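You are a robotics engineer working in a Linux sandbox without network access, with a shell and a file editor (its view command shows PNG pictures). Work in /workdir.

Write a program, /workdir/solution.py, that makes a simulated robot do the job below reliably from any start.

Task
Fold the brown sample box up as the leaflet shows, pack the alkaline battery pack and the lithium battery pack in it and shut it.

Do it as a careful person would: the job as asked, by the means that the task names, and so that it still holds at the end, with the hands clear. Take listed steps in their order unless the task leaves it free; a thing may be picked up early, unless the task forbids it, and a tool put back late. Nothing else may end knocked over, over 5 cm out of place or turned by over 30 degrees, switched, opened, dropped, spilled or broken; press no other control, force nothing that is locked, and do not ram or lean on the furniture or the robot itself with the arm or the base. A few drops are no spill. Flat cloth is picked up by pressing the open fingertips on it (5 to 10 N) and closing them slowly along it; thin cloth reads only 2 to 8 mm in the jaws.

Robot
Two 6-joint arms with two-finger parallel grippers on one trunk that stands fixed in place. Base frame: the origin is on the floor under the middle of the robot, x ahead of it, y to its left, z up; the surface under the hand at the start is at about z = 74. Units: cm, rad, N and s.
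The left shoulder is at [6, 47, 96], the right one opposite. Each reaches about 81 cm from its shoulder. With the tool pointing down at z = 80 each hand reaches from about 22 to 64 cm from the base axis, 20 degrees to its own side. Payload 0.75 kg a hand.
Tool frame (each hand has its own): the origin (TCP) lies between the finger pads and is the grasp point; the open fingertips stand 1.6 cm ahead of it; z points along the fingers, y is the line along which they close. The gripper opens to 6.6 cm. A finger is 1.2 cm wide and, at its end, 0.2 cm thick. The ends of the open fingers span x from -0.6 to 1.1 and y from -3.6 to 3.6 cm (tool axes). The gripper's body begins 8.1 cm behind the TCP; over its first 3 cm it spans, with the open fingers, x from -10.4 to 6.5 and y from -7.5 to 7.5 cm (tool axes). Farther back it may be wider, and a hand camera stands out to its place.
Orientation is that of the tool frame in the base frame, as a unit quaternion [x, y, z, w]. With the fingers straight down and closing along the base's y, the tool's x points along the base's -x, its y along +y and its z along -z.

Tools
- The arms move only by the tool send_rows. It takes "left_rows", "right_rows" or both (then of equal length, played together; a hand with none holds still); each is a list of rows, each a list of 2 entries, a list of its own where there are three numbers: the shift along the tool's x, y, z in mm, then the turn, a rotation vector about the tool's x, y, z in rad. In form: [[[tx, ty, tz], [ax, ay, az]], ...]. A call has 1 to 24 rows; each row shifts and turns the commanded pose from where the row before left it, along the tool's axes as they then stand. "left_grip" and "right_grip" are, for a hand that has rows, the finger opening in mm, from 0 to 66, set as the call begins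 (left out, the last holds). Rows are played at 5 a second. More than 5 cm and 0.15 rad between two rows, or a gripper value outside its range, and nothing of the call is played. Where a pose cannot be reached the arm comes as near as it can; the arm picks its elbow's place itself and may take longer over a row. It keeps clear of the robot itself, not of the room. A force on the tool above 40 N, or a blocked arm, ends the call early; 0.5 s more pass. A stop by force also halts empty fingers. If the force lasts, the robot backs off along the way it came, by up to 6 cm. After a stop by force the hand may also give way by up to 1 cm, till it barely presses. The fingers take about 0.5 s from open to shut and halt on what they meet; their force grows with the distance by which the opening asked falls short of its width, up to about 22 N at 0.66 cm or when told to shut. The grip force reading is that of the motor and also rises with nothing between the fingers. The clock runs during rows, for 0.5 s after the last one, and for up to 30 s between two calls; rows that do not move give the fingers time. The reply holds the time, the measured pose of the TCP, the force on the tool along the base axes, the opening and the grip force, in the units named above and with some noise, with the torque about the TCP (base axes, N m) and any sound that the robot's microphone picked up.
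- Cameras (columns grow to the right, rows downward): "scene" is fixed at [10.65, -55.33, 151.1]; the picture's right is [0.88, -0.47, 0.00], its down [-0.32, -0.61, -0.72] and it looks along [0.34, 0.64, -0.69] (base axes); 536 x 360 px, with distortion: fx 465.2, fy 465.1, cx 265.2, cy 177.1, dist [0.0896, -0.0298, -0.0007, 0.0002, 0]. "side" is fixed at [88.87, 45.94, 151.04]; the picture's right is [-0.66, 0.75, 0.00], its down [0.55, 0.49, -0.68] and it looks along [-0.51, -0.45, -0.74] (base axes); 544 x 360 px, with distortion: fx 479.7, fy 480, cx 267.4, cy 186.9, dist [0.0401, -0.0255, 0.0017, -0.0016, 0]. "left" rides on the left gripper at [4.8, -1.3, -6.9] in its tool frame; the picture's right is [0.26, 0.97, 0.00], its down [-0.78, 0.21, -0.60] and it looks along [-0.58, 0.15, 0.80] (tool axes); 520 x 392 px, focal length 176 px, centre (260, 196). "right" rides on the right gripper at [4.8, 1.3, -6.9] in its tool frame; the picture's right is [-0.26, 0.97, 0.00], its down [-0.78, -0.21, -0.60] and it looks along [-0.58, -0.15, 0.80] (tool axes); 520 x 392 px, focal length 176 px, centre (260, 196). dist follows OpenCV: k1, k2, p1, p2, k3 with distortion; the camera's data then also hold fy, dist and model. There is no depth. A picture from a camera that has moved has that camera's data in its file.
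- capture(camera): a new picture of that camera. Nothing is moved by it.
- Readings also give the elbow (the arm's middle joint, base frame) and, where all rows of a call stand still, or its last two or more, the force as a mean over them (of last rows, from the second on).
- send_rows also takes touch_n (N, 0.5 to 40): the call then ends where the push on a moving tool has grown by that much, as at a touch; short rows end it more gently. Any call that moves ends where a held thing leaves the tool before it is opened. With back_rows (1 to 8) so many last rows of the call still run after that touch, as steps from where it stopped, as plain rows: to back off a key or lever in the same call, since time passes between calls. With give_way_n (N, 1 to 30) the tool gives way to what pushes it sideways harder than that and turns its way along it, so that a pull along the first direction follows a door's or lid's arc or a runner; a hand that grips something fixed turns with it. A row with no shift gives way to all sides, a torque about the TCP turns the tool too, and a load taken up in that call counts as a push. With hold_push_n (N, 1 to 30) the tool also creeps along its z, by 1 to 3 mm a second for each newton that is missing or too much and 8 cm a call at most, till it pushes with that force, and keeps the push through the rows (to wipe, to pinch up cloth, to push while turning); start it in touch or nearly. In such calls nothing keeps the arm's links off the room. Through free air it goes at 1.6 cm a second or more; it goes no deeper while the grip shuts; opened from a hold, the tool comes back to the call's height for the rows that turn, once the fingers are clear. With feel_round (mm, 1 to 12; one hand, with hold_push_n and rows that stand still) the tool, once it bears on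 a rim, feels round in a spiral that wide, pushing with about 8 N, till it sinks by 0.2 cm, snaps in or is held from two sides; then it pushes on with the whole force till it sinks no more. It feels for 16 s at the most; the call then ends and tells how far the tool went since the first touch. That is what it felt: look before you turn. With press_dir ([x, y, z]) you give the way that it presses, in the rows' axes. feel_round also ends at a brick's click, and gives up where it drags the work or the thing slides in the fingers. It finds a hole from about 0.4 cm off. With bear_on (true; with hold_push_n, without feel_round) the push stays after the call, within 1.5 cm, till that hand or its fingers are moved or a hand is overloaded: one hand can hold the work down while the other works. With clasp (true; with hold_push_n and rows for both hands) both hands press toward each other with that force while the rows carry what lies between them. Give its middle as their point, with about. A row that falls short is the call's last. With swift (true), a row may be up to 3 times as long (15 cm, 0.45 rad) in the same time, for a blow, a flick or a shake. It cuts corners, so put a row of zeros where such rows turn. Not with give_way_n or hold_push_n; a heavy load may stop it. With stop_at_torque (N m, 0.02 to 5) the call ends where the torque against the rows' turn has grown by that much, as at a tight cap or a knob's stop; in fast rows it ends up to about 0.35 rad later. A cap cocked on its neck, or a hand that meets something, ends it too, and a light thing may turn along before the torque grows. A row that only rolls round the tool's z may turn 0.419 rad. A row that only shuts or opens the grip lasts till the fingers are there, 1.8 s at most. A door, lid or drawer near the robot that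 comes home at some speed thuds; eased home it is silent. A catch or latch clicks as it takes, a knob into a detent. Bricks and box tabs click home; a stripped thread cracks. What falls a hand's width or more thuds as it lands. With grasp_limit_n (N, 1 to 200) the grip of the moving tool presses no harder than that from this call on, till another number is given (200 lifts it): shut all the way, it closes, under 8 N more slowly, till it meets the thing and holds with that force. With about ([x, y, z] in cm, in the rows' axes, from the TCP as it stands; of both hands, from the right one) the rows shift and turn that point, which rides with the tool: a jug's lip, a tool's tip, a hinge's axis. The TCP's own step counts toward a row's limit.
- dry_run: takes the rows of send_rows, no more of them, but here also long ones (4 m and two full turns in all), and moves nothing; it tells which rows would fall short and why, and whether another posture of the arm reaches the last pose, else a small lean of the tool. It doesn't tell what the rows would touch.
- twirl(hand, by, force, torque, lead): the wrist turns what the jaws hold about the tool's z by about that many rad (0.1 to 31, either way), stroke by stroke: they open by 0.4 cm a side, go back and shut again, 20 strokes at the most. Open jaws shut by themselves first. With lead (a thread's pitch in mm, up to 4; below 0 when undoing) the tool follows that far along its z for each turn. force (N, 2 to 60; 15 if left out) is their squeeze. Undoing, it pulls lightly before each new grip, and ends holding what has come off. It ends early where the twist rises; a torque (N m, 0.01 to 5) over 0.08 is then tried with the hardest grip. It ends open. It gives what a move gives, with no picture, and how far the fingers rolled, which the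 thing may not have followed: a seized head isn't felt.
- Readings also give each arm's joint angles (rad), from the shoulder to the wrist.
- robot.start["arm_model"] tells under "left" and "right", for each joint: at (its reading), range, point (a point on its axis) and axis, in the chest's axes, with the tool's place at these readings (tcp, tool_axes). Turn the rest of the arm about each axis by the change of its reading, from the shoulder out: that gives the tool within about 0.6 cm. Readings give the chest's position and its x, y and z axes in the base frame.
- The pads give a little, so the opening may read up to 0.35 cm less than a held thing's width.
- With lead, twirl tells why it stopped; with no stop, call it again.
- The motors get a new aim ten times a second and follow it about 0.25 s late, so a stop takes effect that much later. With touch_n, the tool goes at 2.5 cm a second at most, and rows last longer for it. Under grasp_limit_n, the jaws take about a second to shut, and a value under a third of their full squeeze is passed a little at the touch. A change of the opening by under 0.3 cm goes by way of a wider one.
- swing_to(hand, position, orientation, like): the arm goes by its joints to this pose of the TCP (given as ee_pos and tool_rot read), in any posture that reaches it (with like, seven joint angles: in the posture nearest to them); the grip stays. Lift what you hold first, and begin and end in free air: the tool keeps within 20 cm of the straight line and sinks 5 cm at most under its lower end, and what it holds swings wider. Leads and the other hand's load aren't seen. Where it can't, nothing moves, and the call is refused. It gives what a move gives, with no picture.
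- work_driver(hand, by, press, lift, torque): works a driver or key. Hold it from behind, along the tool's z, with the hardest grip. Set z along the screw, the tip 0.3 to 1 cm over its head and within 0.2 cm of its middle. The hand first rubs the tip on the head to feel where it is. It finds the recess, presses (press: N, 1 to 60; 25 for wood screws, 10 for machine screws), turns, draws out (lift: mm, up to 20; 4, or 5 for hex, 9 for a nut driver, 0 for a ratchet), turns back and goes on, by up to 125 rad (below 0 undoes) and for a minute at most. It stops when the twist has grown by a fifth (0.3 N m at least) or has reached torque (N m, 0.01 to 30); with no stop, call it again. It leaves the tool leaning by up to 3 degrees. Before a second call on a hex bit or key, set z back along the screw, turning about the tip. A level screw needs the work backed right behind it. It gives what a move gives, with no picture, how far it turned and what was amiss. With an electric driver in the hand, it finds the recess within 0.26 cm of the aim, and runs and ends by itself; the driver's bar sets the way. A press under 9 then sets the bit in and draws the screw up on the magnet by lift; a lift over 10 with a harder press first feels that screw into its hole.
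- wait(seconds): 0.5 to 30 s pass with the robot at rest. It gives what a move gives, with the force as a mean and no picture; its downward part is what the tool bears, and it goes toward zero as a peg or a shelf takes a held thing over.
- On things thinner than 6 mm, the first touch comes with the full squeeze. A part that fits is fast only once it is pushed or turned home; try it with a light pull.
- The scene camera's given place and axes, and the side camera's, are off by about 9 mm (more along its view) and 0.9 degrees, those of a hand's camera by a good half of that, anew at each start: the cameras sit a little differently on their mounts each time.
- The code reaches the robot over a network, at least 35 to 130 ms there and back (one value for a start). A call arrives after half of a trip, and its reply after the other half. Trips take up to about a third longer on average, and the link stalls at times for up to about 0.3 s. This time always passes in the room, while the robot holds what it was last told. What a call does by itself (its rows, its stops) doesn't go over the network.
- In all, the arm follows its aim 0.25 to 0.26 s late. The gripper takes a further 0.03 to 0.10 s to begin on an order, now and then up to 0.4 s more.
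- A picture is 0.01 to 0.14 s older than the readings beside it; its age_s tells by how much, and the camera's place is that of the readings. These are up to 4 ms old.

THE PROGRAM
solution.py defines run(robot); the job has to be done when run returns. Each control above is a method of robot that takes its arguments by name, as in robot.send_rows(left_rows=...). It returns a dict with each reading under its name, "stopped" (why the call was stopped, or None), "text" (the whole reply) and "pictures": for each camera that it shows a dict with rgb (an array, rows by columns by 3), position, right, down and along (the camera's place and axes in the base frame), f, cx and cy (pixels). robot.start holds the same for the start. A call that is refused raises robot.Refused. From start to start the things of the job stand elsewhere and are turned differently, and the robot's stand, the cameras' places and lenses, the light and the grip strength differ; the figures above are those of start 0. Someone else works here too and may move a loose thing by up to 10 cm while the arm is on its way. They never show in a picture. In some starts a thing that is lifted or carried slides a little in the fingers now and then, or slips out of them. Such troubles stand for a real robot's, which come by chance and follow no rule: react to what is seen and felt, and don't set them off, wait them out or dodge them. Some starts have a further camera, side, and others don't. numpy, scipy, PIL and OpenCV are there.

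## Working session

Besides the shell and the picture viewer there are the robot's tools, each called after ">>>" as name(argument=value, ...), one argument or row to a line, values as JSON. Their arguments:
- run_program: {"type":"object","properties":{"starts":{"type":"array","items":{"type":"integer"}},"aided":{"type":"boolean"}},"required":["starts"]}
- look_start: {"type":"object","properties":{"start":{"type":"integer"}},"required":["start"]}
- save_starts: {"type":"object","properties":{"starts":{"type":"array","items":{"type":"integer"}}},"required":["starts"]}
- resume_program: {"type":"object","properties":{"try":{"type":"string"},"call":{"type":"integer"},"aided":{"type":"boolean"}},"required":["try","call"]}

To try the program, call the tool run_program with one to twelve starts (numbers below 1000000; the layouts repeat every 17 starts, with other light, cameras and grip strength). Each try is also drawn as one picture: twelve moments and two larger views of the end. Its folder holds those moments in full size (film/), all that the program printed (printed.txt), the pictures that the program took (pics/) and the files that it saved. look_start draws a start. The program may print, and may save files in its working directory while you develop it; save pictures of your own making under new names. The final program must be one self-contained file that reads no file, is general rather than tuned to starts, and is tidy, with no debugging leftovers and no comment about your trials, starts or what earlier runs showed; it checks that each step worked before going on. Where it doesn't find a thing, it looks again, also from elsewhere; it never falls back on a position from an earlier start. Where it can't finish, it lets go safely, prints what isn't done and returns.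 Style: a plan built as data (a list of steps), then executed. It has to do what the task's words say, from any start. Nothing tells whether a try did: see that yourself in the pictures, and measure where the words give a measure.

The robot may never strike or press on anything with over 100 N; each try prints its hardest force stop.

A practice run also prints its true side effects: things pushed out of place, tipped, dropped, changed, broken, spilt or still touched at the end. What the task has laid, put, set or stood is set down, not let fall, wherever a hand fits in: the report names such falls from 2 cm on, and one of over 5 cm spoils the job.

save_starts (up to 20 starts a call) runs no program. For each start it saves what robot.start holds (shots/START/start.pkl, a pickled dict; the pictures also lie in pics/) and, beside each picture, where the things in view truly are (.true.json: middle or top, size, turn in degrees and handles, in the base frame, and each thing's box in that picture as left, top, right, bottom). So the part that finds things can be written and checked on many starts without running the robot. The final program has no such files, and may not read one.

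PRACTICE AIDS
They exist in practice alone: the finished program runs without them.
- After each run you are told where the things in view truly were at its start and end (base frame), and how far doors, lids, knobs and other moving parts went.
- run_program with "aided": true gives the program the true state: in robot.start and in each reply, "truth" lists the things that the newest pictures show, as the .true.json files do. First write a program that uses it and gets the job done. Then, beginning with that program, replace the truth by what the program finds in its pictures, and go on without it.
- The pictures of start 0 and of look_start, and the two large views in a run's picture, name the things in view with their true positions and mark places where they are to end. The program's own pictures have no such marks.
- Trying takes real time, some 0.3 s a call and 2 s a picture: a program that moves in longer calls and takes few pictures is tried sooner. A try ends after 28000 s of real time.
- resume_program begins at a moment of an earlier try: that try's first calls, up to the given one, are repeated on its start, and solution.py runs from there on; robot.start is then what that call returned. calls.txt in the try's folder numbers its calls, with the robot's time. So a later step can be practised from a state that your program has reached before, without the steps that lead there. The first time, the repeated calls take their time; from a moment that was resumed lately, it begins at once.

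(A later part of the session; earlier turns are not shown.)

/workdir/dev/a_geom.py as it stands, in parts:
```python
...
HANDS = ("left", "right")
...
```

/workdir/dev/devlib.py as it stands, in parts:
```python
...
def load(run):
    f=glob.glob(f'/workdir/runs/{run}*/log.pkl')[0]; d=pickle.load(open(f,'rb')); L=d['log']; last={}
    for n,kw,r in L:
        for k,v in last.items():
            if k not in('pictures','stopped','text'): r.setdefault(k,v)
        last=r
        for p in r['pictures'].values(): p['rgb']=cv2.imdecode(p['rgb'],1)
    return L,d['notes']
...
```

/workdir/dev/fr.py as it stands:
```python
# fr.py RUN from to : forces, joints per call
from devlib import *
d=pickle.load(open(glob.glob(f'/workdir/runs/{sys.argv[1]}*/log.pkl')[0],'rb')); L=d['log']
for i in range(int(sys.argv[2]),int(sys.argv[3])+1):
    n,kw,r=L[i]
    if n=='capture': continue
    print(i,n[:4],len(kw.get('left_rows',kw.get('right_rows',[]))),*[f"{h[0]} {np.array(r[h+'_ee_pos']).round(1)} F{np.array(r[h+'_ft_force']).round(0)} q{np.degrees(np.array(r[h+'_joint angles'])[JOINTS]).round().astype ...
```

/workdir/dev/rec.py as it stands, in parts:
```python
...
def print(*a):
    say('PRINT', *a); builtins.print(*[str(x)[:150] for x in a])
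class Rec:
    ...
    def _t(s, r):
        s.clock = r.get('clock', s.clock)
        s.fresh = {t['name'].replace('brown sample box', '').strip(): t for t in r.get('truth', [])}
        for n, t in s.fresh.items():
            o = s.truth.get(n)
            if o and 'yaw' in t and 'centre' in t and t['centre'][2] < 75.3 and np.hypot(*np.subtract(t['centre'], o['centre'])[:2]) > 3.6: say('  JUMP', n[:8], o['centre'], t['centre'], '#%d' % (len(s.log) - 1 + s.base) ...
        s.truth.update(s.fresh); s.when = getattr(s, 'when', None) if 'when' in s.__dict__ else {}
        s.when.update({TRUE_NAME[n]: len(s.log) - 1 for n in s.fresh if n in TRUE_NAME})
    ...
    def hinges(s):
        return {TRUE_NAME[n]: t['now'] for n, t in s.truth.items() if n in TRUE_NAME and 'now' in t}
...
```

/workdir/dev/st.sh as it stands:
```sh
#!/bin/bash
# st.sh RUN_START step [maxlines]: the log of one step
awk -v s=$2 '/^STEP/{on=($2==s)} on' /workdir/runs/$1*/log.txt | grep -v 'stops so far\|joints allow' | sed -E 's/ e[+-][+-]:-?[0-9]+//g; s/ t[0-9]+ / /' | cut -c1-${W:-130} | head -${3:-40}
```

```bash
cd /workdir/dev; W=150 ./st.sh 050_start27 15 45; echo; W=150 ./st.sh 050_start32 15 22; echo; W=150 ./st.sh 050_start25 15 40
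```

```text
STEP 15 roll the inner wall over the ears till its tabs click attempt 0 #288 37.5 1.6 176 | F:51 T:50 s+:89 s-:85
   look 0.6 0.3 0.2 err[e++:4] #291 37.5 1.6 176 | F:51 T:50 s+:89 s-:85
  l 0.0 -7.8 3.9 e -0.0 0.5 0.4 F 7 -6 6 #292 37.5 1.7 176 | F:75 T:71 I:3 s+:89 s-:85
  l 0.0 -7.1 3.8 e -0.1 0.4 0.3 F 7 -9 6 #293 37.5 1.7 176 | F:86 T:64 I:3 s+:89 s-:85
  l 0.0 -6.8 3.6 e -0.0 0.2 -0.1 F 6 -6 5 #294 37.5 1.7 176 | F:88 T:85 I:6 s+:89 s-:88
  l 0.0 -6.6 2.9 e -0.1 -0.1 -0.1 F 6 -8 10 #295 37.5 1.7 176 | F:91 T:99 I:15 s+:90 s-:91
  l 0.0 -6.5 1.9 e 0.4 0.3 -0.7 F 8 -7 6 #296 37.5 1.8 176 | F:91 T:98 I:41 s+:90 s-:91
  l 0.0 -6.5 1.2 e 0.3 -0.1 -0.2 F 13 -9 13 #297 37.6 1.8 176 | F:91 T:98 I:54 s+:90 s-:91
  l -0.0 -6.8 1.0 e 0.3 0.1 0.1 F -4 8 3 #298 37.6 1.8 176 | F:88 T:92 I:66 s+:90 s-:89
  l 0.0 -7.6 1.0 e 0.2 0.5 0.1 F -5 10 -0 #299 37.6 1.8 176 | F:88 T:76 I:93 s+:89 s-:88
  l 0.0 -7.3 0.9 e 0.2 0.2 0.3 F 11 -9 20 #300 37.6 1.8 176 | F:88 T:75 I:94 s+:89 s-:88
  l -0.0 -6.8 1.0 e 0.4 -0.2 -0.6 F 8 -9 7 #302 37.6 1.9 176 | F:88 T:75 I:95 s+:89 s-:87
  l 0.0 -7.6 1.0 e 0.4 0.1 -0.7 F -10 15 -6 #303 37.6 1.9 176 | F:90 T:71 I:109 s+:89 s-:88
  l 0.0 -7.3 0.9 e 0.4 -0.1 -0.4 F 8 -5 -2 #304 37.6 1.9 176 | F:90 T:71 I:109 s+:89 s-:88
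  l -0.0 -6.8 1.0 e 0.1 -0.3 -0.1 F 10 -13 1 #306 37.7 1.9 176 | F:90 T:70 I:108 s+:89 s-:88
  l 0.0 -7.6 1.0 e 0.0 0.2 -0.2 F -10 12 -1 #307 37.8 1.9 176 | F:90 T:69 I:111 s+:89 s-:88
  l 0.0 -7.3 0.9 e -0.0 -0.1 -0.0 F 7 -9 17 #308 37.7 1.9 176 | F:90 T:70 I:111 s+:89 s-:88
   check 0.7 0.0 -0.2 err[I:-5] #317 37.8 1.9 176 | F:52 T:54 I:65 s+:89 s-:85
STEP 15 roll the inner wall over the ears till its tabs click attempt 1 #317 37.8 1.9 176 | F:52 T:54 I:65 s+:89 s-:85
   look 0.7 -0.0 -0.4 err[e++:5] #320 37.8 1.9 176 | F:52 T:54 I:65 s+:89 s-:85
  l -0.0 -7.8 3.9 e -0.2 0.5 1.0 F 7 -7 3 #321 37.8 1.9 175 | F:80 T:54 I:63 s+:89 s-:85
  l 0.0 -7.1 3.8 e -0.2 0.5 1.1 F 10 -13 17 #322 37.8 1.9 175 | F:91 T:54 I:63 s+:89 s-:85
  l 0.0 -6.8 3.6 e -0.3 0.4 1.0 F 9 -10 17 #323 37.8 1.9 175 | F:91 T:54 I:63 s+:89 s-:84
  l 0.0 -6.6 2.9 e -0.3 0.3 1.3 F 11 -10 22 #324 37.8 1.9 175 | F:91 T:54 I:63 s+:89 s-:84
  l 0.0 -6.6 1.9 e -0.3 0.4 2.0 F 17 -18 31 #325 37.8 1.9 175 | F:91 T:54 I:63 s+:88 s-:84
  !! 326 stopped in row 1 (left hand): the force on the tool passed its limit at 46 N (the readings are from after the 
PRINT roll the inner wall over the ears till its tabs click: a move was stopped: stopped in row 1 (left hand): the force on the tool passed its limit 
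   look 0.8 0.2 0.3 err[e++:4] #335 37.9 1.9 175 | F:53 T:54 I:62 s+:88 s-:84
STEP 15 roll the inner wall over the ears till its tabs click attempt 2 #335 37.9 1.9 175 | F:53 T:54 I:62 s+:88 s-:84
   look 0.8 0.3 0.5 err[e++:4] #338 37.9 1.9 175 | F:53 T:54 I:62 s+:88 s-:84
  r -0.0 5.5 0.7 e 0.1 -0.0 -0.0 F -4 -4 13 #339 37.9 1.8 175 | F:53 T:54 I:62 s+:88 s-:84
   look 0.8 0.2 -0.1 err[e++:4] #342 37.9 1.8 175 | F:53 T:54 I:62 s+:88 s-:84
  l 0.0 -7.8 3.9 e -0.4 0.8 1.5 F 4 -3 -3 #343 37.6 1.4 175 | F:67 T:58 I:57 s+:88 s-:84
  l 0.0 -7.1 3.8 e -0.4 1.1 1.6 F 6 -7 10 #344 37.6 1.4 175 | F:56 T:56 I:62 s+:88 s-:85
  l 0.0 -6.8 3.6 e -0.2 0.9 1.3 F 11 -7 11 #345 37.6 1.4 175 | F:51 T:57 I:63 s+:88 s-:85
  l 0.0 -6.6 2.9 e -0.2 0.7 1.4 F 10 -10 15 #346 37.6 1.4 175 | F:48 T:62 I:64 s+:90 s-:90
  l 0.0 -6.6 1.9 e -0.3 0.7 2.1 F 16 -15 24 #347 37.6 1.4 175 | F:49 T:62 I:64 s+:90 s-:90
  !! 348 stopped in row 10 (left hand): the force on the tool passed its limit at 40 N (the readings are from after the
PRINT roll the inner wall over the ears till its tabs click: a move was stopped: stopped in row 10 (left hand): the force on the tool passed its limit
   look 0.7 0.2 0.4 err[e+-:5] #357 37.8 1.4 174 | F:47 T:56 I:64 s+:89 s-:85
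STEP 15 roll the inner wall over the ears till its tabs click attempt 3 #357 37.8 1.4 174 | F:47 T:56 I:64 s+:89 s-:85
   look 0.7 0.2 0.6 err[e+-:6] #360 37.8 1.4 174 | F:47 T:56 I:64 s+:89 s-:85
  r 0.0 5.5 0.7 e -0.1 0.0 -0.1 F -2 -1 17 #361 37.8 1.3 174 | F:47 T:56 I:64 s+:89 s-:85
   look 0.8 0.3 0.4 err[e+-:6] #364 37.8 1.3 174 | F:47 T:56 I:64 s+:89 s-:85
  l -0.0 -7.8 3.9 e -0.4 0.7 1.5 F 2 -4 -2 #365 37.8 1.2 174 | F:70 T:60 I:54 s+:89 s-:85

STEP 15 roll the inner wall over the ears till its tabs click attempt 0 #369 37.7 -0.3 179 | F:52 T:50 s+:92 s-:85
   look -0.7 0.1 0.1 err[e--:-6] #372 37.7 -0.3 179 | F:52 T:50 s+:92 s-:85
  l -0.0 -7.8 3.9 e 0.1 0.4 0.2 F 5 -6 5 #373 37.8 -0.1 179 | F:76 T:72 I:3 s+:92 s-:85
  l 0.0 -7.1 3.8 e 0.1 0.4 0.1 F 7 -9 7 #374 37.8 -0.1 179 | F:88 T:65 I:3 s+:92 s-:85
  l -0.0 -6.8 3.6 e 0.1 0.3 0.0 F 6 -7 5 #375 37.7 -0.1 179 | F:90 T:81 I:6 s+:91 s-:87
  l 0.0 -6.6 2.9 e 0.2 0.1 -0.2 F 5 -8 9 #376 37.7 -0.2 179 | F:91 T:99 I:15 s+:91 s-:91
  l -0.0 -6.5 1.9 e 0.7 0.3 -0.6 F 6 -7 5 #377 37.7 -0.2 179 | F:91 T:99 I:40 s+:91 s-:91
  l 0.0 -6.5 1.2 e 0.6 0.0 -0.2 F 8 -10 10 #378 37.7 -0.2 179 | F:91 T:98 I:53 s+:91 s-:91
  l -0.0 -6.8 1.0 e 0.5 0.2 0.0 F 2 -3 -0 #379 37.8 -0.2 178 | F:88 T:91 I:67 s+:91 s-:89
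  l 0.0 -7.6 1.0 e 0.4 0.4 0.1 F -5 6 1 #380 37.8 -0.2 178 | F:90 T:71 I:110 s+:91 s-:88
  l -0.0 -7.3 0.9 e 0.4 0.1 0.2 F 5 -6 20 #381 37.8 -0.2 178 | F:90 T:72 I:109 s+:91 s-:88
  l -0.0 -6.8 1.0 e 0.5 -0.2 -0.7 F 8 -10 4 #383 37.8 -0.2 178 | F:89 T:77 I:102 s+:91 s-:88
  l 0.0 -7.6 1.0 e 0.5 0.3 -0.6 F -9 13 -8 #384 37.8 -0.2 178 | F:90 T:78 I:103 s+:91 s-:88
  l -0.0 -7.3 0.9 e 0.5 -0.0 -0.6 F -1 2 1 #385 37.8 -0.2 178 | F:90 T:78 I:103 s+:91 s-:88
  l -0.0 -6.8 1.0 e 0.6 -0.2 -0.7 F 7 -10 6 #387 37.7 -0.1 178 | F:89 T:78 I:100 s+:91 s-:88
  !! 388 heard: click, click
  l 0.0 -7.6 1.0 e 0.4 0.4 -0.6 F -8 12 -6 #388 37.7 -0.2 178 | F:90 T:80 I:101 s+:91 s-:88
  l -0.0 -7.3 0.9 e 0.5 -0.0 -0.5 F 5 -6 -0 #389 37.7 -0.2 178 | F:90 T:80 I:101 s+:91 s-:88
   check -0.7 -0.2 -0.5 err[T:-28 I:-40] #398 37.7 -0.1 179 | F:89 T:80 I:99 s+:91 s-:88
   BAD T
   BAD I
   look -0.6 -0.1 -0.6 err[e+-:6] #401 37.7 -0.1 179 | F:89 T:80 I:99 s+:91 s-:88

STEP 15 roll the inner wall over the ears till its tabs click attempt 0 #335 37.7 0.7 -179 | F:51 T:50 s+:85 s-:89
   look 0.3 0.8 0.1 err[e-+:4] #338 37.7 0.7 -179 | F:51 T:50 s+:85 s-:89
  l 0.0 -7.8 3.9 e 0.1 0.4 0.2 F 8 -7 6 #339 37.7 0.8 -179 | F:72 T:76 I:4 s+:85 s-:89
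  l 0.0 -7.1 3.8 e 0.1 0.4 0.1 F 8 -9 7 #340 37.7 0.8 -179 | F:82 T:71 I:4 s+:85 s-:89
  l 0.0 -6.8 3.6 e 0.1 0.1 -0.2 F 7 -7 8 #341 37.8 0.8 -179 | F:84 T:88 I:7 s+:87 s-:89
  l 0.0 -6.6 2.9 e 0.1 -0.2 -0.1 F 7 -8 10 #342 37.8 0.9 -179 | F:88 T:97 I:19 s+:92 s-:90
  l 0.0 -6.6 1.9 e 0.4 -0.1 -0.8 F 7 -8 6 #343 37.8 0.9 -179 | F:88 T:98 I:52 s+:92 s-:90
  l -0.0 -6.5 1.2 e 0.3 -0.2 -0.4 F 9 -9 9 #344 37.8 1.0 -179 | F:88 T:95 I:62 s+:90 s-:90
  l 0.0 -6.9 1.0 e 0.3 0.0 -0.2 F -0 2 -3 #345 37.8 1.0 -179 | F:90 T:78 I:85 s+:88 s-:90
  l 0.0 -7.6 1.0 e 0.2 0.3 -0.2 F -8 13 -4 #346 37.9 1.0 -180 | F:90 T:70 I:110 s+:88 s-:90
  l 0.0 -7.3 0.9 e 0.1 0.0 -0.0 F -7 10 2 #347 37.9 1.0 -180 | F:90 T:70 I:110 s+:88 s-:90
  l 0.0 -6.9 1.0 e 0.4 -0.4 -0.7 F 9 -11 4 #349 37.9 1.0 -179 | F:89 T:71 I:104 s+:88 s-:90
  l 0.0 -7.6 1.0 e 0.4 0.2 -0.6 F -11 16 -8 #350 37.9 1.1 -179 | F:90 T:70 I:111 s+:88 s-:90
  l 0.0 -7.3 0.9 e 0.4 -0.1 -0.5 F -11 13 1 #351 37.9 1.1 -179 | F:90 T:70 I:110 s+:88 s-:90
  l 0.0 -6.9 1.0 e 0.0 -0.2 0.0 F 7 -11 1 #353 38.0 1.1 -180 | F:90 T:71 I:97 B:3 s+:87 s-:89
  l 0.0 -7.6 1.0 e -0.1 0.2 -0.1 F -11 14 -4 #354 38.0 1.1 180 | F:90 T:70 I:110 B:3 s+:88 s-:89
  l 0.0 -7.3 0.9 e -0.1 -0.1 0.0 F 4 -5 18 #355 38.0 1.1 180 | F:90 T:70 I:110 B:3 s+:88 s-:89
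   check 0.3 0.3 0.2 err[e-+:4] #364 38.1 1.1 180 | F:52 T:54 I:65 s+:85 s-:89
STEP 15 roll the inner wall over the ears till its tabs click attempt 1 #364 38.1 1.1 180 | F:52 T:54 I:65 s+:85 s-:89
   look 0.3 0.4 0.1 err[e-+:5] #367 38.1 1.1 180 | F:52 T:54 I:65 s+:85 s-:89
  l 0.0 -7.8 3.9 e -0.0 0.3 0.6 F 2 -6 -4 #368 38.1 1.0 179 | F:75 T:54 I:64 s+:85 s-:89
  l 0.0 -7.1 3.8 e 0.2 0.1 -0.0 F 7 -9 5 #369 38.1 1.0 179 | F:80 T:54 I:64 s+:85 s-:89
  l 0.0 -6.8 3.6 e 0.3 -0.2 -0.5 F 8 -8 5 #370 38.1 1.0 179 | F:76 T:54 I:64 s+:85 s-:89
  l 0.0 -6.6 2.9 e 0.4 -0.1 -0.7 F 8 -7 7 #371 38.1 1.0 179 | F:81 T:54 I:84 s+:89 s-:89
  l 0.0 -6.5 1.9 e 0.5 -0.3 -1.1 F 10 -10 3 #372 38.1 1.0 179 | F:86 T:66 I:85 s+:89 s-:89
  !! 373 stopped in row 4 (left hand): the held thing left the tool; the commanded pose is now the measured one
  l 0.0 -6.5 1.2 e -0.0 -0.4 -0.2 F -3 5 -7 #374 38.3 1.2 178 | F:88 T:66 I:93 s+:87 s-:89
  l 0.0 -6.8 1.0 e -0.1 -0.5 0.0 F -10 14 -5 #375 38.3 1.2 178 | F:89 T:72 I:98 s+:87 s-:89
  l 0.0 -7.6 1.0 e 0.1 -0.0 0.0 F -10 17 -1 #376 38.2 1.3 178 | F:90 T:70 I:110 s+:88 s-:89
  l 0.0 -7.3 0.9 e 0.1 -0.4 -0.0 F 11 -11 19 #377 38.2 1.3 178 | F:90 T:78 I:103 s+:88 s-:89
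  !! 378 heard: click, click
   check 0.4 0.4 0.6 err[T:-7 I:-26] #386 38.2 1.4 178 | F:89 T:80 I:99 s+:88 s-:89
   BAD I
   look 0.4 0.4 0.8 err[e-+:4] #389 38.2 1.4 178 | F:89 T:80 I:99 s+:88 s-:89
  l 0.0 -7.0 4.1 e -0.2 -0.6 -0.1 F -11 12 26 #390 38.2 1.4 178 | F:89 T:90 I:89 s+:89 s-:89
   check 0.3 0.4 0.8 err[T:-11 I:11] #397 38.2 1.5 178 | F:89 T:91 I:88 s+:89 s-:89
```

```bash
cd /workdir/runs; for s in 17 24 25 28 32; do echo == $s; awk '/^STEP/{st=$2} /BAD/{if(p!=""){print st, p}; p=""; next} /look|check/{p=$0}' 050_start$s/log.txt | sed -E 's/ t[0-9]+ / /' | cut -c1-190; done
```

```text
== 17
13    check 0.6 -0.1 -0.7 err[T:-19 I:19] #269 37.5 0.6 -179 | F:30 T:51 s+:88 e++:88 e+-:89 s-:85 e-+:89 e--:89
15    check 0.6 -0.9 0.0 err[F:-13 I:-30] #342 37.6 0.5 179 | F:89 T:76 I:102 s+:89 e++:88 e+-:90 s-:88 e-+:89 e--:89
== 24
13    check 0.1 -0.2 0.3 err[F:4 T:-23 I:22] #302 36.6 -0.6 175 | F:31 T:50 s+:86 e++:89 e+-:89 s-:85 e-+:88 e--:88
15    check -0.2 -0.9 -0.1 err[F:-13 T:-6 I:-26 s-:-4] #346 36.5 -0.6 175 | F:89 T:80 I:99 s+:88 e++:89 e+-:89 s-:88 e-+:88 e--:89
22    check 0.1 -0.1 -0.3 err[T:-9 B:16 L:-15 e--:-5] #529 37.5 3.9 179 | F:89 T:92 I:87 B:85 L:89 P:87 s+:89 w+:89 e++:89 e+-:89 s-:89 w-:88 e-+:89 e--:89
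20    look -0.4 1.2 -0.0 err[F:9 T:-7 B:6 s+:4 w+:-22 e+-:8 s-:-7] #662 37.5 3.9 179 | F:89 T:92 I:87 B:85 L:89 P:87 s+:89 w+:89 e++:89 e+-:89 s-:89 w-:88 e-+:89 e--:89
== 25
13    check 0.4 0.6 -0.0 err[F:4 T:-20 I:19 e-+:6] #320 37.7 0.5 -179 | F:33 T:50 s+:85 e++:87 e+-:88 s-:89 e-+:89 e--:88
15    check 0.4 0.4 0.6 err[T:-7 I:-26 e-+:4 e--:-4] #386 38.2 1.4 178 | F:89 T:80 I:99 s+:88 e++:87 e+-:89 s-:89 e-+:89 e--:89
18    look 0.5 0.5 0.4 err[T:-11 w-:-72 e--:-6] #466 37.6 4.6 -177 | F:89 T:91 I:88 B:37 P:-7 s+:89 w+:87 e++:87 e+-:89 s-:89 w-:73 e-+:89 e--:89
22    look 0.5 0.6 0.7 err[T:-5 I:4 P:12] #580 38.2 3.8 -176 | F:89 T:90 I:88 B:91 L:72 P:50 s+:89 w+:87 e++:90 e+-:89 s-:89 w-:88 e-+:90 e--:89
== 28
13    check 0.4 -0.6 -0.9 err[T:-17 I:17] #298 36.9 1.3 -179 | F:32 T:48 s+:86 e++:89 e+-:89 s-:84 e-+:87 e--:89
15    check 0.4 -0.8 -0.4 err[I:-20 s-:-4] #334 37.1 2.3 -179 | F:89 T:80 I:99 s+:88 e++:89 e+-:89 s-:88 e-+:87 e--:89
18    look 0.5 -0.5 -1.3 err[T:-11 I:5 w-:-69 e--:-5] #416 36.7 3.0 -178 | F:89 T:93 I:86 B:33 P:-5 s+:90 w+:89 e++:89 e+-:89 s-:89 w-:72 e-+:87 e--:89
== 32
13    check -0.6 -0.1 -0.7 err[T:-19 I:19 e--:-5] #354 37.5 -0.4 -179 | F:32 T:51 s+:92 e++:90 e+-:93 s-:85 e-+:90 e--:90
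15    check -0.7 -0.2 -0.5 err[T:-28 I:-40 e+-:6 e--:-7] #398 37.7 -0.1 179 | F:89 T:80 I:99 s+:91 e++:90 e+-:90 s-:88 e-+:90 e--:89
22    look -0.6 -0.7 0.2 err[F:-9 T:-11 I:6 B:7 L:-25 e+-:11 e--:-6] #592 38.2 2.3 178 | F:89 T:93 I:87 B:86 L:94 P:85 s+:91 w+:88 e++:89 e+-:90 s-:89 w-:88 e-+:89 e--:89
22    check -0.6 -0.3 0.4 err[F:-6 T:-10 I:6 B:6 L:-12 P:-6 e+-:11 e--:-6] #609 38.2 2.5 178 | F:89 T:92 I:87 B:86 L:93 P:85 s+:91 w+:88 e++:89 e+-:90 s-:89 w-:88 e-+:89 e--:89
```

```bash
cd /workdir/dev; cat > gw.py <<'E'
from devlib import *
d=pickle.load(open(glob.glob(f'/workdir/runs/{sys.argv[1]}*/log.pkl')[0],'rb')); L=d['log']; h=sys.argv[4]
print(*[f"{i}:{L[i][2][h+'_gripper_width']:.2f}/{L[i][2][h+'_grasp_force']:.0f}" for i in range(int(sys.argv[2]),int(sys.argv[3])+1) if L[i][0]!='capture'])
E
python3 gw.py 050_start27 296 309 left;python3 gw.py 050_start25 343 356 left; python3 gw.py 050_start25 372 379 left; python3 gw.py 050_start32 377 390 left; for s in 17 24 28 33 22; do echo $s; W=95 ./st.sh 050_start$s 15 18 | tail -n +7 | grep -v look | sed -E 's/ s\+.*//' | head -9; done
```

```text
296:3.16/1 297:2.36/7 298:2.01/23 299:1.46/20 300:1.43/20 301:1.36/18 302:1.58/3 303:0.84/21 304:0.84/21 305:0.84/21 306:1.58/2 307:0.81/27 308:0.81/27 309:0.81/27
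343:3.13/1 344:2.26/4 345:1.78/16 346:0.84/18 347:0.84/18 348:0.84/17 349:1.53/0 350:0.81/32 351:0.81/33 352:0.81/32 353:1.59/4 354:0.82/29 355:0.82/29 356:0.82/29
372:3.04/0 373:2.50/0 374:2.21/4 375:1.51/1 376:0.85/14 377:0.87/14 378:0.85/14 379:0.85/14
377:3.17/2 378:2.40/6 379:2.02/23 380:0.88/24 381:0.84/26 382:0.84/27 383:1.54/0 384:0.84/27 385:0.84/26 386:0.84/27 387:1.50/0 388:0.84/27 389:0.84/27 390:0.84/27
17
  l -0.0 -6.6 1.9 e 0.3 0.2 -0.8 F 8 -7 5 #291 37.5 0.7 -179 | F:91 T:99 I:45
  l 0.0 -6.5 1.2 e 0.3 0.1 -0.2 F 13 -12 11 #292 37.5 0.8 -179 | F:91 T:98 I:54
  l -0.0 -6.9 1.0 e 0.3 0.3 0.1 F -8 13 -1 #293 37.5 0.8 -179 | F:88 T:94 I:63
  l 0.0 -7.6 1.0 e 0.4 0.7 0.1 F -6 12 -4 #294 37.5 0.8 -179 | F:88 T:80 I:86
  l 0.0 -7.3 0.9 e 0.5 0.3 0.1 F 12 -11 22 #295 37.5 0.8 -179 | F:88 T:77 I:91
  l -0.0 -6.9 1.0 e 0.6 -0.1 -0.7 F 12 -12 7 #297 37.5 0.9 -180 | F:88 T:78 I:89
  l 0.0 -7.6 1.0 e 0.5 0.3 -0.6 F -10 16 -6 #298 37.5 0.9 -180 | F:90 T:71 I:109
  l 0.0 -7.3 0.9 e 0.5 0.0 -0.5 F 7 -6 -2 #299 37.5 0.9 -180 | F:90 T:71 I:109
  l -0.0 -6.9 1.0 e 0.0 -0.2 -0.2 F 10 -12 2 #301 37.5 0.9 -180 | F:90 T:70 I:108
24
  l 0.0 -6.6 1.9 e 0.6 0.3 -0.6 F 8 -7 6 #325 36.5 -0.8 175 | F:88 T:98 I:45
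  l 0.0 -6.5 1.2 e 0.5 0.0 -0.3 F 11 -9 8 #326 36.5 -0.8 175 | F:88 T:98 I:57
  l -0.0 -6.9 1.0 e 0.5 0.2 -0.1 F -7 11 0 #327 36.5 -0.8 175 | F:88 T:86 I:76
  l 0.0 -7.6 1.0 e 0.5 0.5 0.1 F -6 14 -0 #328 36.5 -0.7 175 | F:90 T:71 I:109
  l 0.0 -7.3 0.9 e 0.5 0.2 0.1 F 9 -5 19 #329 36.5 -0.7 175 | F:90 T:72 I:108
  l -0.0 -6.9 1.0 e 0.4 -0.3 -0.6 F 8 -8 5 #331 36.5 -0.7 175 | F:89 T:77 I:102
  l 0.0 -7.6 1.0 e 0.5 0.4 -0.6 F -10 15 -5 #332 36.5 -0.6 175 | F:90 T:78 I:103
  l 0.0 -7.3 0.9 e 0.4 0.0 -0.5 F 4 -1 -1 #333 36.5 -0.6 175 | F:90 T:78 I:103
  l -0.0 -6.9 1.0 e 0.3 -0.2 -0.2 F 10 -11 2 #335 36.4 -0.6 175 | F:89 T:78 I:100
28
  l 0.0 -6.6 1.9 e 0.8 0.1 -1.1 F 6 -6 4 #321 37.0 2.1 -178 | F:89 T:98 I:46
  l 0.0 -6.5 1.2 e 0.9 -0.2 -0.6 F 6 -5 11 #322 37.0 2.1 -178 | F:88 T:98 I:58
  l 0.0 -6.9 1.0 e 0.6 -0.2 -0.5 F -4 6 -3 #323 37.2 2.1 -179 | F:88 T:76 I:92
  l 0.0 -7.6 1.0 e 0.6 0.0 -0.5 F -8 14 -7 #324 37.1 2.2 -179 | F:90 T:71 I:109
  !! 325 heard: click, click
  l 0.0 -7.3 0.9 e 0.6 -0.3 -0.5 F 6 -6 18 #325 37.1 2.2 -179 | F:90 T:80 I:101
   check 0.4 -0.8 -0.4 err[I:-20 s-:-4] #334 37.1 2.3 -179 | F:89 T:80 I:99
   BAD I
  l -0.0 -7.0 4.1 e 0.2 0.2 0.0 F -6 9 30 #342 37.1 2.3 -179 | F:90 T:90 I:89
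33
22
```

```bash
cd /workdir/dev; for s in 24 25 32; do W=175 ./st.sh 050_start$s 22 24 | sed -E 's/F:89 T:[0-9]+ I:[0-9]+ //; s/ s[+-]:[0-9]+//g' | grep -v "^STEP.*attempt [1-9]" | head -21; done
```

```text
STEP 22 shut the lid and tuck its flap in attempt 0 #493 37.5 2.8 175 | B:25 P:69 w+:89 w-:88
   look 0.1 -0.1 0.2 err[T:-7] #497 37.5 2.8 175 | B:25 P:69 w+:89 w-:88
  l -0.0 -7.2 4.4 e -0.1 -0.1 -0.2 F -4 6 19 #498 37.5 2.8 175 | B:25 P:69 w+:89 w-:88
  l 0.5 -7.3 4.2 e -0.2 -0.3 0.1 F -11 7 9 #499 37.3 3.0 176 | B:25 P:69 w+:89 w-:88
  r 0.0 0.9 13.3 e 0.1 0.2 -0.2 F 5 8 4 #504 37.2 3.1 176 | F:90 T:92 I:87 B:91 L:36 P:68 w+:89 w-:88
  r 0.0 -0.2 12.2 e 0.3 0.2 -0.5 F 6 9 3 #505 37.2 3.1 176 | F:90 T:92 I:87 B:91 L:45 P:68 w+:89 w-:88
  r 0.0 -1.2 11.1 e 0.3 0.2 -0.6 F 6 8 5 #506 37.2 3.1 176 | F:90 T:92 I:87 B:91 L:54 P:68 w+:89 w-:88
  r 0.0 -2.0 9.8 e 0.3 0.2 -0.8 F 6 8 4 #507 37.2 3.1 176 | F:90 T:92 I:87 B:91 L:64 P:68 w+:89 w-:88
  r 0.0 -2.7 8.4 e 0.1 0.4 -0.1 F 12 19 14 #508 37.5 3.2 178 | F:90 T:92 I:87 B:91 L:67 P:68 w+:89 w-:88
   look 0.5 0.1 -0.3 err[T:-7 P:10] #512 37.6 3.2 179 | B:91 L:72 P:58 w+:89 w-:88
  l 0.0 -4.9 4.8 e -0.1 -0.2 -0.2 F -1 -1 6 #516 37.6 3.6 178 | B:91 L:83 P:104 w+:89 w-:88
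  l -0.0 -6.6 5.6 e 0.1 -0.1 -0.2 F 8 -9 2 #517 37.5 3.8 179 | B:91 L:83 P:94 w+:89 w-:88
   check 0.1 -0.1 -0.3 err[T:-9 B:16 L:-15] #529 37.5 3.9 179 | B:85 L:89 P:87 w+:89 w-:88
   BAD B
   BAD L
STEP 22 shut the lid and tuck its flap in attempt 0 #562 38.0 3.4 -176 | B:25 P:62 w+:87 w-:88
   look 0.4 0.4 0.6 err[T:-5 I:4] #566 38.0 3.4 -176 | B:25 P:62 w+:87 w-:88
  l 0.0 -7.2 4.4 e 0.1 0.0 -0.2 F 7 -4 20 #567 38.0 3.4 -176 | B:25 P:62 w+:87 w-:88
  r 0.0 0.9 13.3 e -0.3 0.0 -0.4 F 8 9 4 #572 37.8 3.8 -175 | B:91 L:36 P:62 w+:87 w-:88
  r -0.0 -0.2 12.2 e -0.4 0.1 -0.7 F 5 8 5 #573 37.8 3.8 -175 | F:90 T:90 I:88 B:91 L:45 P:62 w+:87 w-:88
  r -0.0 -1.2 11.1 e -0.4 0.1 -0.8 F 7 7 5 #574 37.8 3.8 -175 | F:90 T:90 I:88 B:91 L:55 P:62 w+:87 w-:88
  r -0.0 -2.0 9.8 e -0.2 0.2 -0.7 F 8 8 5 #575 37.8 3.8 -175 | F:91 T:90 I:88 B:91 L:63 P:62 w+:87 w-:88
  r -0.0 -2.7 8.4 e -0.5 0.4 -0.0 F 12 19 14 #576 37.9 3.8 -175 | B:91 L:67 P:60 w+:87 w-:88
   look 0.5 0.6 0.7 err[T:-5 I:4 P:12] #580 38.2 3.8 -176 | B:91 L:72 P:50 w+:87 w-:88
   BAD P
  l -0.0 -4.9 4.8 e -0.1 -0.2 -0.0 F -1 -2 6 #584 38.3 4.0 -176 | B:90 L:82 P:102 w+:87 w-:88
  l -0.0 -6.6 5.6 e 0.0 -0.0 -0.2 F 8 -10 1 #585 38.2 4.1 -176 | B:89 L:84 P:92 w+:87 w-:88
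   check 0.4 0.5 0.1 err[T:-7 I:6] #597 38.2 4.1 -176 | B:90 L:93 P:87 w+:87 w-:88
PRINT DONE #597 38.2 4.1 -176 | B:90 L:93 P:87 w+:87 w-:88
STEP 22 shut the lid and tuck its flap in attempt 0 #538 38.2 1.1 179 | B:25 P:68 w+:89 w-:89
   look -0.6 -0.5 -0.6 err[T:-9 I:5] #541 38.2 1.1 179 | B:25 P:68 w+:89 w-:89
  l -0.0 -7.2 4.4 e 0.2 0.1 -0.2 F -4 3 17 #542 38.2 1.1 179 | B:25 P:68 w+:89 w-:89
  r -0.0 0.9 13.3 e 0.4 0.1 -0.0 F 6 9 4 #547 38.2 1.2 179 | B:91 L:34 P:68 w+:89 w-:89
  r -0.0 -0.2 12.2 e 0.5 0.0 -0.1 F 6 8 5 #548 38.2 1.2 179 | B:91 L:43 P:68 w+:89 w-:89
  r -0.0 -1.2 11.1 e 0.5 0.0 -0.1 F 6 8 5 #549 38.2 1.2 179 | B:91 L:52 P:68 w+:89 w-:89
  r -0.0 -2.0 9.8 e 0.5 0.2 -0.3 F 6 8 5 #550 38.2 1.2 179 | B:91 L:61 P:68 w+:89 w-:89
  r -0.0 -2.7 8.4 e 0.2 0.3 0.3 F 10 16 13 #551 38.4 1.5 179 | B:91 L:66 P:67 w+:89 w-:89
   look -0.6 -0.2 -0.4 err[T:-9 I:6] #555 38.5 1.5 179 | B:91 L:69 P:64 w+:89 w-:89
  l -0.0 -4.9 4.8 e -0.2 0.1 0.3 F 0 -3 8 #559 38.5 1.6 178 | B:91 L:81 P:112 w+:89 w-:89
  l 0.0 -6.6 5.6 e 0.0 0.1 0.2 F 6 -8 2 #560 38.4 1.9 178 | B:91 L:80 P:95 w+:89 w-:89
   check -0.6 -0.8 -0.6 err[F:-10 T:-10 I:6 B:11 L:-12] #572 38.4 2.0 179 | B:85 L:89 P:87 w+:89 w-:89
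   look -0.7 -0.7 -0.6 err[F:-10 T:-10 I:6 B:11 L:-12] #578 38.4 2.0 179 | B:85 L:89 P:87 w+:89 w-:89
  l 0.0 -7.2 4.4 e 0.1 0.1 -0.4 F -10 9 17 #579 38.4 2.0 179 | B:86 L:94 P:84 w+:89 w-:89
  r -0.0 0.9 13.3 e 0.4 0.0 -0.2 F -7 -7 -4 #584 38.2 2.2 178 | B:86 L:94 P:84 w+:88 w-:89
  r 0.0 -0.2 12.2 e 0.4 0.0 -0.2 F 5 7 3 #585 38.2 2.3 178 | B:86 L:94 P:84 w+:88 w-:89
  r -0.0 -1.2 11.1 e 0.2 0.0 -0.4 F 6 7 3 #586 38.2 2.3 178 | B:86 L:94 P:84 w+:88 w-:88
  r 0.0 -2.0 9.8 e 0.3 0.1 -0.4 F 5 8 4 #587 38.2 2.3 178 | B:86 L:94 P:84 w+:88 w-:88
  r 0.0 -2.7 8.4 e 0.3 0.1 -0.6 F 5 6 4 #588 38.2 2.3 178 | B:86 L:94 P:84 w+:88 w-:88
   look -0.6 -0.7 0.2 err[F:-9 T:-11 I:6 B:7 L:-25] #592 38.2 2.3 178 | B:86 L:94 P:85 w+:88 w-:88
   BAD L
```

```bash
cd /workdir/dev; cat > hg.py <<'E'
# hg.py RUN from to hinges...: true hinges and forces per call
from devlib import *
d=pickle.load(open(glob.glob(f'/workdir/runs/{sys.argv[1]}*/log.pkl')[0],'rb')); L=d['log']
for i in range(int(sys.argv[2]),int(sys.argv[3])+1):
    n,kw,r=L[i]
    T={t['name'].replace('brown sample box','').strip():t for t in r.get('truth',[])}
    print(i,n[:4],''.join(h[0] for h in HANDS if h+'_rows' in kw),*[f"{T[k]['now']:.1f}" if k in T else '-' for k in sys.argv[4:]],*[f"{h[0]} z{r[h+'_ee_pos'][2]:.1f} F{np.array(r[h+'_ft_force']).round(0)}" for h in HANDS if h+'_ee_pos' in r])
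E
python3 hg.py 050_start24 517 529 "back wall" lid "lid flap"; python3 hg.py 050_start25 585 594 "back wall" lid "lid flap"; python3 hg.py 050_start32 560 568 "back wall" lid "lid flap"
```

```text
517 send l 90.6 83.1 94.3 l z80.9 F[-8. 10.  2.] r z78.7 F[ 0. -1. -6.]
518 send lr 90.7 92.0 88.5 l z78.9 F[-0.  1.  8.] r z78.8 F[-2. -1. -7.]
519 wait  90.7 92.0 88.5 l z78.9 F[-2.  0. 10.] r z78.9 F[ 2. -1. -7.]
520 send l 90.6 92.0 88.5 l z85.6 F[-1.  1. -7.] r z79.0 F[ 2.  0. -6.]
521 send r 84.9 88.6 86.9 l z85.7 F[-0.  0. -7.] r z78.8 F[ 8.  5. -6.]
522 send l 84.9 88.6 86.9 l z90.6 F[-1.  1. -6.] r z78.9 F[ 6.  7. -7.]
523 send r 84.9 88.6 86.9 l z90.8 F[ 1. -1. -6.] r z82.4 F[ 8.  6. -7.]
524 send r 84.9 88.6 86.9 l z90.8 F[ 4. -4. -3.] r z87.6 F[ 7.  6. -5.]
525 capt  84.9 88.6 86.9
526 send l 84.9 88.6 86.9 l z91.7 F[10. -7. -1.] r z87.7 F[ 6.  4. -5.]
527 send l 84.9 88.6 86.9 l z91.7 F[ 9. -6. -2.] r z87.7 F[ 6.  4. -6.]
528 capt  84.9 88.6 86.9
529 capt  84.9 88.6 86.9
585 send l 89.0 84.0 92.4 l z81.1 F[-9.  9.  1.] r z78.5 F[ 5.  4. -5.]
586 send lr 90.0 92.4 87.8 l z79.0 F[ 1. -2.  5.] r z78.5 F[-0. -1.  6.]
587 wait  90.1 92.6 87.7 l z79.0 F[ 1. -1.  8.] r z78.5 F[-0. -1.  7.]
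588 send l 90.1 92.6 87.8 l z86.0 F[-2.  1. -6.] r z78.5 F[-0. -1.  7.]
589 send r 89.7 93.0 87.3 l z86.2 F[-1.  0. -7.] r z78.6 F[ 6.  6. -6.]
590 send l 89.7 93.0 87.3 l z91.4 F[-2.  1. -6.] r z78.6 F[ 5.  4. -7.]
591 send r 89.7 93.0 87.3 l z91.7 F[ 2. -2. -5.] r z82.5 F[ 8.  6. -7.]
592 send r 89.7 93.0 87.3 l z91.7 F[ 2. -1. -5.] r z86.9 F[ 8.  6. -3.]
593 capt  89.7 93.0 87.3
594 send l 89.7 93.0 87.3 l z92.2 F[10. -7. -1.] r z87.0 F[ 7.  4. -4.]
560 send l 90.7 80.4 94.8 l z81.3 F[-6.  8.  2.] r z78.5 F[-5. -4.  3.]
561 send lr 90.7 91.8 88.6 l z78.9 F[ 1. -2.  4.] r z78.6 F[ 0.  0. -5.]
562 wait  90.7 92.0 88.5 l z78.9 F[-0.  1.  8.] r z78.8 F[ 1. -1. -6.]
563 send l 90.6 92.0 88.5 l z85.6 F[ 0. -0. -5.] r z78.8 F[ 1.  1. -5.]
564 send r 84.9 89.0 86.9 l z85.7 F[ 1. -1. -6.] r z78.4 F[ 6.  6. -7.]
565 send l 84.9 89.0 86.9 l z90.8 F[ 0. -1. -6.] r z78.4 F[ 5.  5. -7.]
566 send r 84.9 89.0 86.9 l z90.9 F[ 3. -3. -5.] r z81.9 F[ 6.  6. -6.]
567 send r 84.9 89.0 86.9 l z91.0 F[ 3. -4. -4.] r z87.2 F[ 8.  4. -5.]
568 capt  84.9 89.0 86.9
```

```bash
cd /workdir/dev; for s in 24 32; do for k in 20 21; do W=120 ./st.sh 050_start$s $k 26 | sed -E 's/\|.*//' | grep -v "^   see.*#[0-9]*$\|JUMP" | cut -c1-90| tail -n +2| head -19; echo; done; done | head -70; W=120 ./st.sh 050_start32 0 16 | sed -E 's/\|.*//' | cut -c1-90
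```

```text
  l 6.1 -34.8 3.2 e 0.1 0.1 -0.2 F 2 -0 -9 #447 37.4 2.7 176 
   carry red 33.8 38.0 77.2 180 tilt 0 w 4.98 ([33.9, 37.9, 77.4], 180.0, 0) #448
  l 3.2 -14.7 5.6 e 0.0 0.1 -0.0 F 7 -7 -0 #449 37.4 2.7 176 
   carry red 35.2 17.7 79.7 86 tilt 1 w 4.98 ([35.2, 17.8, 80.0], 86.0, 0) #450
   look -0.0 0.0 -0.6 err[T:-9] #451 37.4 2.7 176 
  l 3.2 0.3 5.6 e -0.1 -0.1 0.1 F 8 -12 0 #452 37.4 2.7 176 
   carry red 34.3 2.8 79.9 85 tilt 0 w 4.98 ([34.3, 2.9, 80.0], 85.0, 0) #453
   look -0.0 -0.1 -0.5 err[T:-8] #454 37.4 2.7 176 
  l 3.2 0.3 5.6 e -0.1 0.1 0.0 F 9 -13 -1 #455 37.4 2.7 176 
   carry red 34.4 2.4 79.7 85 tilt 0 w 4.98 ([34.4, 2.5, 80.0], 85.0, 0) #456
  l 3.0 0.3 4.4 e 0.1 0.0 -0.1 F 3 -4 2 #457 37.4 2.7 176 
  l 3.0 0.3 3.2 e -0.0 0.1 -0.2 F -1 2 2 #458 37.4 2.7 176 
  l 3.0 0.3 1.6 e 0.0 0.1 -0.1 F -1 2 1 #459 37.4 2.7 176 
  l 3.0 0.3 1.2 e 0.0 0.1 -0.2 F -1 2 1 #460 37.4 2.7 176 
  l 3.0 0.3 0.9 e -0.0 0.2 0.1 F -4 5 -1 #461 37.4 2.7 176 
  l 3.0 0.3 0.5 e -0.1 0.2 0.4 F 3 -4 8 #462 37.4 2.7 176 
   look -0.1 -0.2 -0.4 err[T:-7] #466 37.4 2.7 176 
STEP 20 pack the alkaline battery pack attempt 1 #529 37.5 3.9 179 
   UNSEEN red 34.3 2.2 75.2 85 tilt 2 w 6.61 ([34.0, 3.1, 75.2], 91.0, 0) #536

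  l 5.1 -26.5 3.2 e 0.0 0.2 -0.1 F 1 -1 -8 #474 37.4 2.7 176 
   carry blue 34.2 29.2 77.3 -180 tilt 0 w 4.94 ([34.2, 29.2, 77.5], 0.0, 0) #475
  l -3.1 -14.7 5.6 e -0.1 0.2 0.2 F 9 -8 1 #476 37.4 2.7 176 
   carry blue 41.6 16.7 80.0 86 tilt 1 w 4.94 ([41.6, 16.8, 80.1], -94.0, 0) #477
   look 0.1 -0.0 -0.9 err[T:-7] #478 37.4 2.7 176 
  l -3.1 0.3 5.6 e 0.2 0.1 0.0 F 9 -9 -0 #479 37.4 2.7 176 
   carry blue 40.4 2.1 79.8 85 tilt 0 w 4.94 ([40.3, 2.1, 80.0], -95.0, 0) #480
   look -0.0 -0.1 -0.5 err[T:-7] #481 37.4 2.7 176 
  l -3.1 0.3 5.6 e -0.2 -0.1 -0.1 F 1 -0 1 #482 37.4 2.7 176 
   carry blue 40.7 2.2 79.7 86 tilt 0 w 4.94 ([40.7, 2.2, 79.9], -95.0, 1) #483
  l -3.3 0.3 4.3 e -0.1 -0.1 0.0 F 0 1 2 #484 37.4 2.7 176 
  l -3.3 0.3 3.1 e 0.1 0.1 -0.2 F -2 2 1 #485 37.4 2.7 176 
  l -3.3 0.2 1.6 e 0.0 -0.3 -0.2 F 7 -7 2 #486 37.4 2.7 176 
  l -3.3 0.2 1.2 e -0.0 0.1 0.1 F -12 13 -6 #487 37.4 2.7 176 
  l -3.3 0.2 0.9 e -0.2 -0.1 0.2 F -7 8 -2 #488 37.4 2.7 176 
  l -3.3 0.2 0.5 e -0.2 -0.0 0.4 F 3 -5 6 #489 37.4 2.7 176 
   look -0.0 -0.2 -0.3 err[T:-7 w-:-4] #493 37.5 2.8 175 

  l 4.8 -36.1 2.9 e -0.1 0.4 -0.2 F -0 -1 -9 #501 38.2 1.1 179 
   carry red 33.6 37.2 77.2 0 tilt 2 w 4.95 ([34.0, 37.3, 77.4], 0.0, 1) #502
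  l 3.2 -14.7 5.3 e -0.1 0.3 0.4 F 7 -8 -0 #503 38.2 1.1 179 
   carry red 34.7 15.9 80.1 -91 tilt 1 w 4.95 ([35.3, 16.0, 80.4], -91.0, 2) #504
   look -0.7 0.1 -0.5 err[T:-11] #505 38.2 1.1 179 
  l 3.2 0.3 5.4 e -0.2 0.3 0.8 F 8 -13 -1 #506 38.2 1.1 179 
   carry red 34.5 0.7 80.5 -92 tilt 1 w 4.95 ([35.1, 0.9, 80.7], -92.0, 2) #507
   look -0.6 0.1 -0.6 err[T:-9 I:5] #508 38.2 1.1 179 
  l 3.2 0.3 5.3 e -0.0 0.5 0.8 F 8 -14 -0 #509 38.2 1.1 179 
   carry red 34.4 0.5 80.5 -92 tilt 1 w 4.95 ([35.1, 0.7, 80.8], -92.0, 2) #510
  l 3.2 0.7 4.9 e -0.1 0.1 0.6 F -0 2 2 #511 38.2 1.1 179 
   look -0.6 -0.0 -0.8 err[T:-7 I:5] #515 38.2 1.1 179 

  l 4.7 -28.2 3.2 e -0.1 0.2 -0.0 F 1 -0 -8 #523 38.2 1.1 179 
   carry blue 33.9 29.2 77.3 0 tilt 1 w 4.95 ([34.3, 29.4, 77.5], 0.0, 1) #524
  l -3.2 -14.6 5.6 e -0.3 0.3 0.4 F 8 -7 0 #525 38.2 1.1 179 
   carry blue 41.5 15.4 80.1 88 tilt 2 w 4.95 ([42.1, 15.5, 80.4], 89.0, 2) #526
   look -0.8 -0.1 -0.9 err[T:-8 I:5] #527 38.2 1.1 179 
  l -3.2 0.3 5.6 e -0.2 0.2 0.5 F 12 -15 0 #528 38.2 1.1 179 
   carry blue 40.7 0.5 80.3 88 tilt 2 w 4.95 ([41.4, 0.5, 80.6], 88.0, 1) #529
   look -0.6 -0.0 -0.2 err[T:-8 I:5] #530 38.2 1.1 179 
  l -3.2 0.4 5.4 e -0.1 0.3 0.6 F 13 -16 -0 #531 38.2 1.1 179 
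   carry blue 40.8 0.4 80.3 89 tilt 1 w 4.95 ([41.4, 0.5, 80.4], 89.0, 1) #532
  l -3.3 0.7 4.8 e -0.1 0.1 0.2 F -2 2 2 #533 38.2 1.1 179 
  l -3.3 0.7 3.6 e 0.0 0.2 0.5 F 1 -3 2 #534 38.2 1.1 179 
   look -0.6 -0.1 -0.6 err[T:-9 I:5] #538 38.2 1.1 179 

STEP 0 move the packs out of the way attempt 0 #3 38.3 -17.6 148 
   see red 32.6 14.9 74.9 9 tilt 1 w 6.60 ([33.0, 15.2, 74.9], 9.0, 0) #6
   see red 32.6 14.9 74.8 9 tilt 0 w 6.60 ([33.0, 15.2, 74.9], 9.0, 0) #8
  l 22.0 -25.0 2.9 e -0.0 -0.1 -0.2 F 0 0 -9 #11 38.3 -17.6 148 
   carry red 32.7 15.1 77.1 10 tilt 0 w 4.95 ([33.1, 15.3, 77.3], 10.0, 0) #12
  l 33.3 -44.6 3.1 e 0.0 -0.3 -0.2 F -7 -1 -7 #13 38.3 -17.6 148 
   carry red 33.6 38.0 77.4 -0 tilt 1 w 4.95 ([34.0, 38.2, 77.6], 0.0, 0) #14
  l 33.4 -44.9 1.7 e 0.0 -0.2 -0.1 F -0 -0 3 #15 38.3 -17.6 148 
  l 33.4 -44.9 1.0 e 0.0 -0.1 -0.1 F -1 -1 3 #16 38.3 -17.6 148 
  l 33.4 -44.9 0.7 e 0.1 -0.0 -0.1 F -0 -1 3 #17 38.3 -17.6 148 
  l 33.4 -44.9 0.3 e 0.0 0.0 -0.0 F 1 -1 10 #18 38.3 -17.6 148 
  l 33.4 -44.9 -0.0 e 0.0 0.0 0.3 F 4 1 22 #19 38.3 -17.6 148 
   see red 33.7 38.0 74.9 -0 tilt 1 w 6.56 ([33.9, 38.2, 74.9], 0.0, 0) #22
STEP 0 move the packs out of the way attempt 1 #22 38.3 -17.6 148 
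   see blue 48.8 0.5 74.7 4 tilt 0 w 0.00 ([49.3, 1.0, 74.9], 5.0, 0) #24
  JUMP lithium  [49.3, 1.0, 74.9] [43.1, 6.3, 74.9] #25
```

```bash
cd /workdir/dev; for s in 21 22 25; do n=$(grep -m1 -o "!! [0-9]* stopped in row [0-9]* (right" ../runs/050_start$s/log.txt); echo $s $n; n=$(echo $n | awk '{print $2}'); python3 fr.py 050_start$s $((n-1)) $n; done; grep -h "stopped in\|out of reach\|refused" ../runs/050_start*/log.txt | grep -v PRINT | sed -E 's/!! [0-9]+//; s/[0-9]+/N/g' | sort | uniq -c
```

```text
21 !! 49 stopped in row 4 (right
48 send 10 l [40.  -9.5 76.8] F[ 1. -5. 11.] q[59 55 67  4 19  2] r [ 39.8 -39.9  75.9] F[ 3.  0. 21.] q[ 11  25 120   3  36   2]
49 send 13 l [38.8 -6.6 77.3] F[-5.  8.  3.] q[58 51 70  5 29  2] r [ 39.4 -37.2  75.9] F[-2. -0. -1.] q[ 16  25 120   2  36   3]
22 !! 47 stopped in row 5 (right
46 send 10 l [33.7  5.  76.2] F[-2.  3. 16.] q[57 46 77 -1 59 -1] r [ 33.8 -25.   75.9] F[-4. -5. 24.] q[ 38  26 119   1  35   0]
47 send 8 l [34.1  9.6 76.5] F[-7. 10.  3.] q[53 40 88  0 54 -1] r [ 34.7 -20.4  75.9] F[6. 8. 1.] q[ 43  30 111   0  39  -1]
25 !! 64 stopped in row 12 (right
63 send 10 l [39.4 -8.1 76.3] F[-0.  2. 11.] q[58 54 68  2 23  1] r [ 41.2 -38.3  75.9] F[-3. -1. 27.] q[ 15  28 116  -3  39  -4]
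64 send 13 l [38.1  6.3 76.6] F[-9. 12.  3.] q[51 47 74  2 58  0] r [ 39.5 -23.3  75.8] F[ 3.  2. -1.] q[ 36  33 105  -3  44  -3]
      1    stopped in row N (left hand): the force on the tool passed its limit at N N (the readings are from after the
      4    stopped in row N (left hand): the force on the tool passed its limit at N N (the readings are from after the 
      2    stopped in row N (left hand): the held thing left the tool; the commanded pose is now the measured one
      1    stopped in row N (right hand): the force on the tool passed its limit at N N (the readings are from after th
      2    stopped in row N (right hand): the force on the tool passed its limit at N N (the readings are from after the
```

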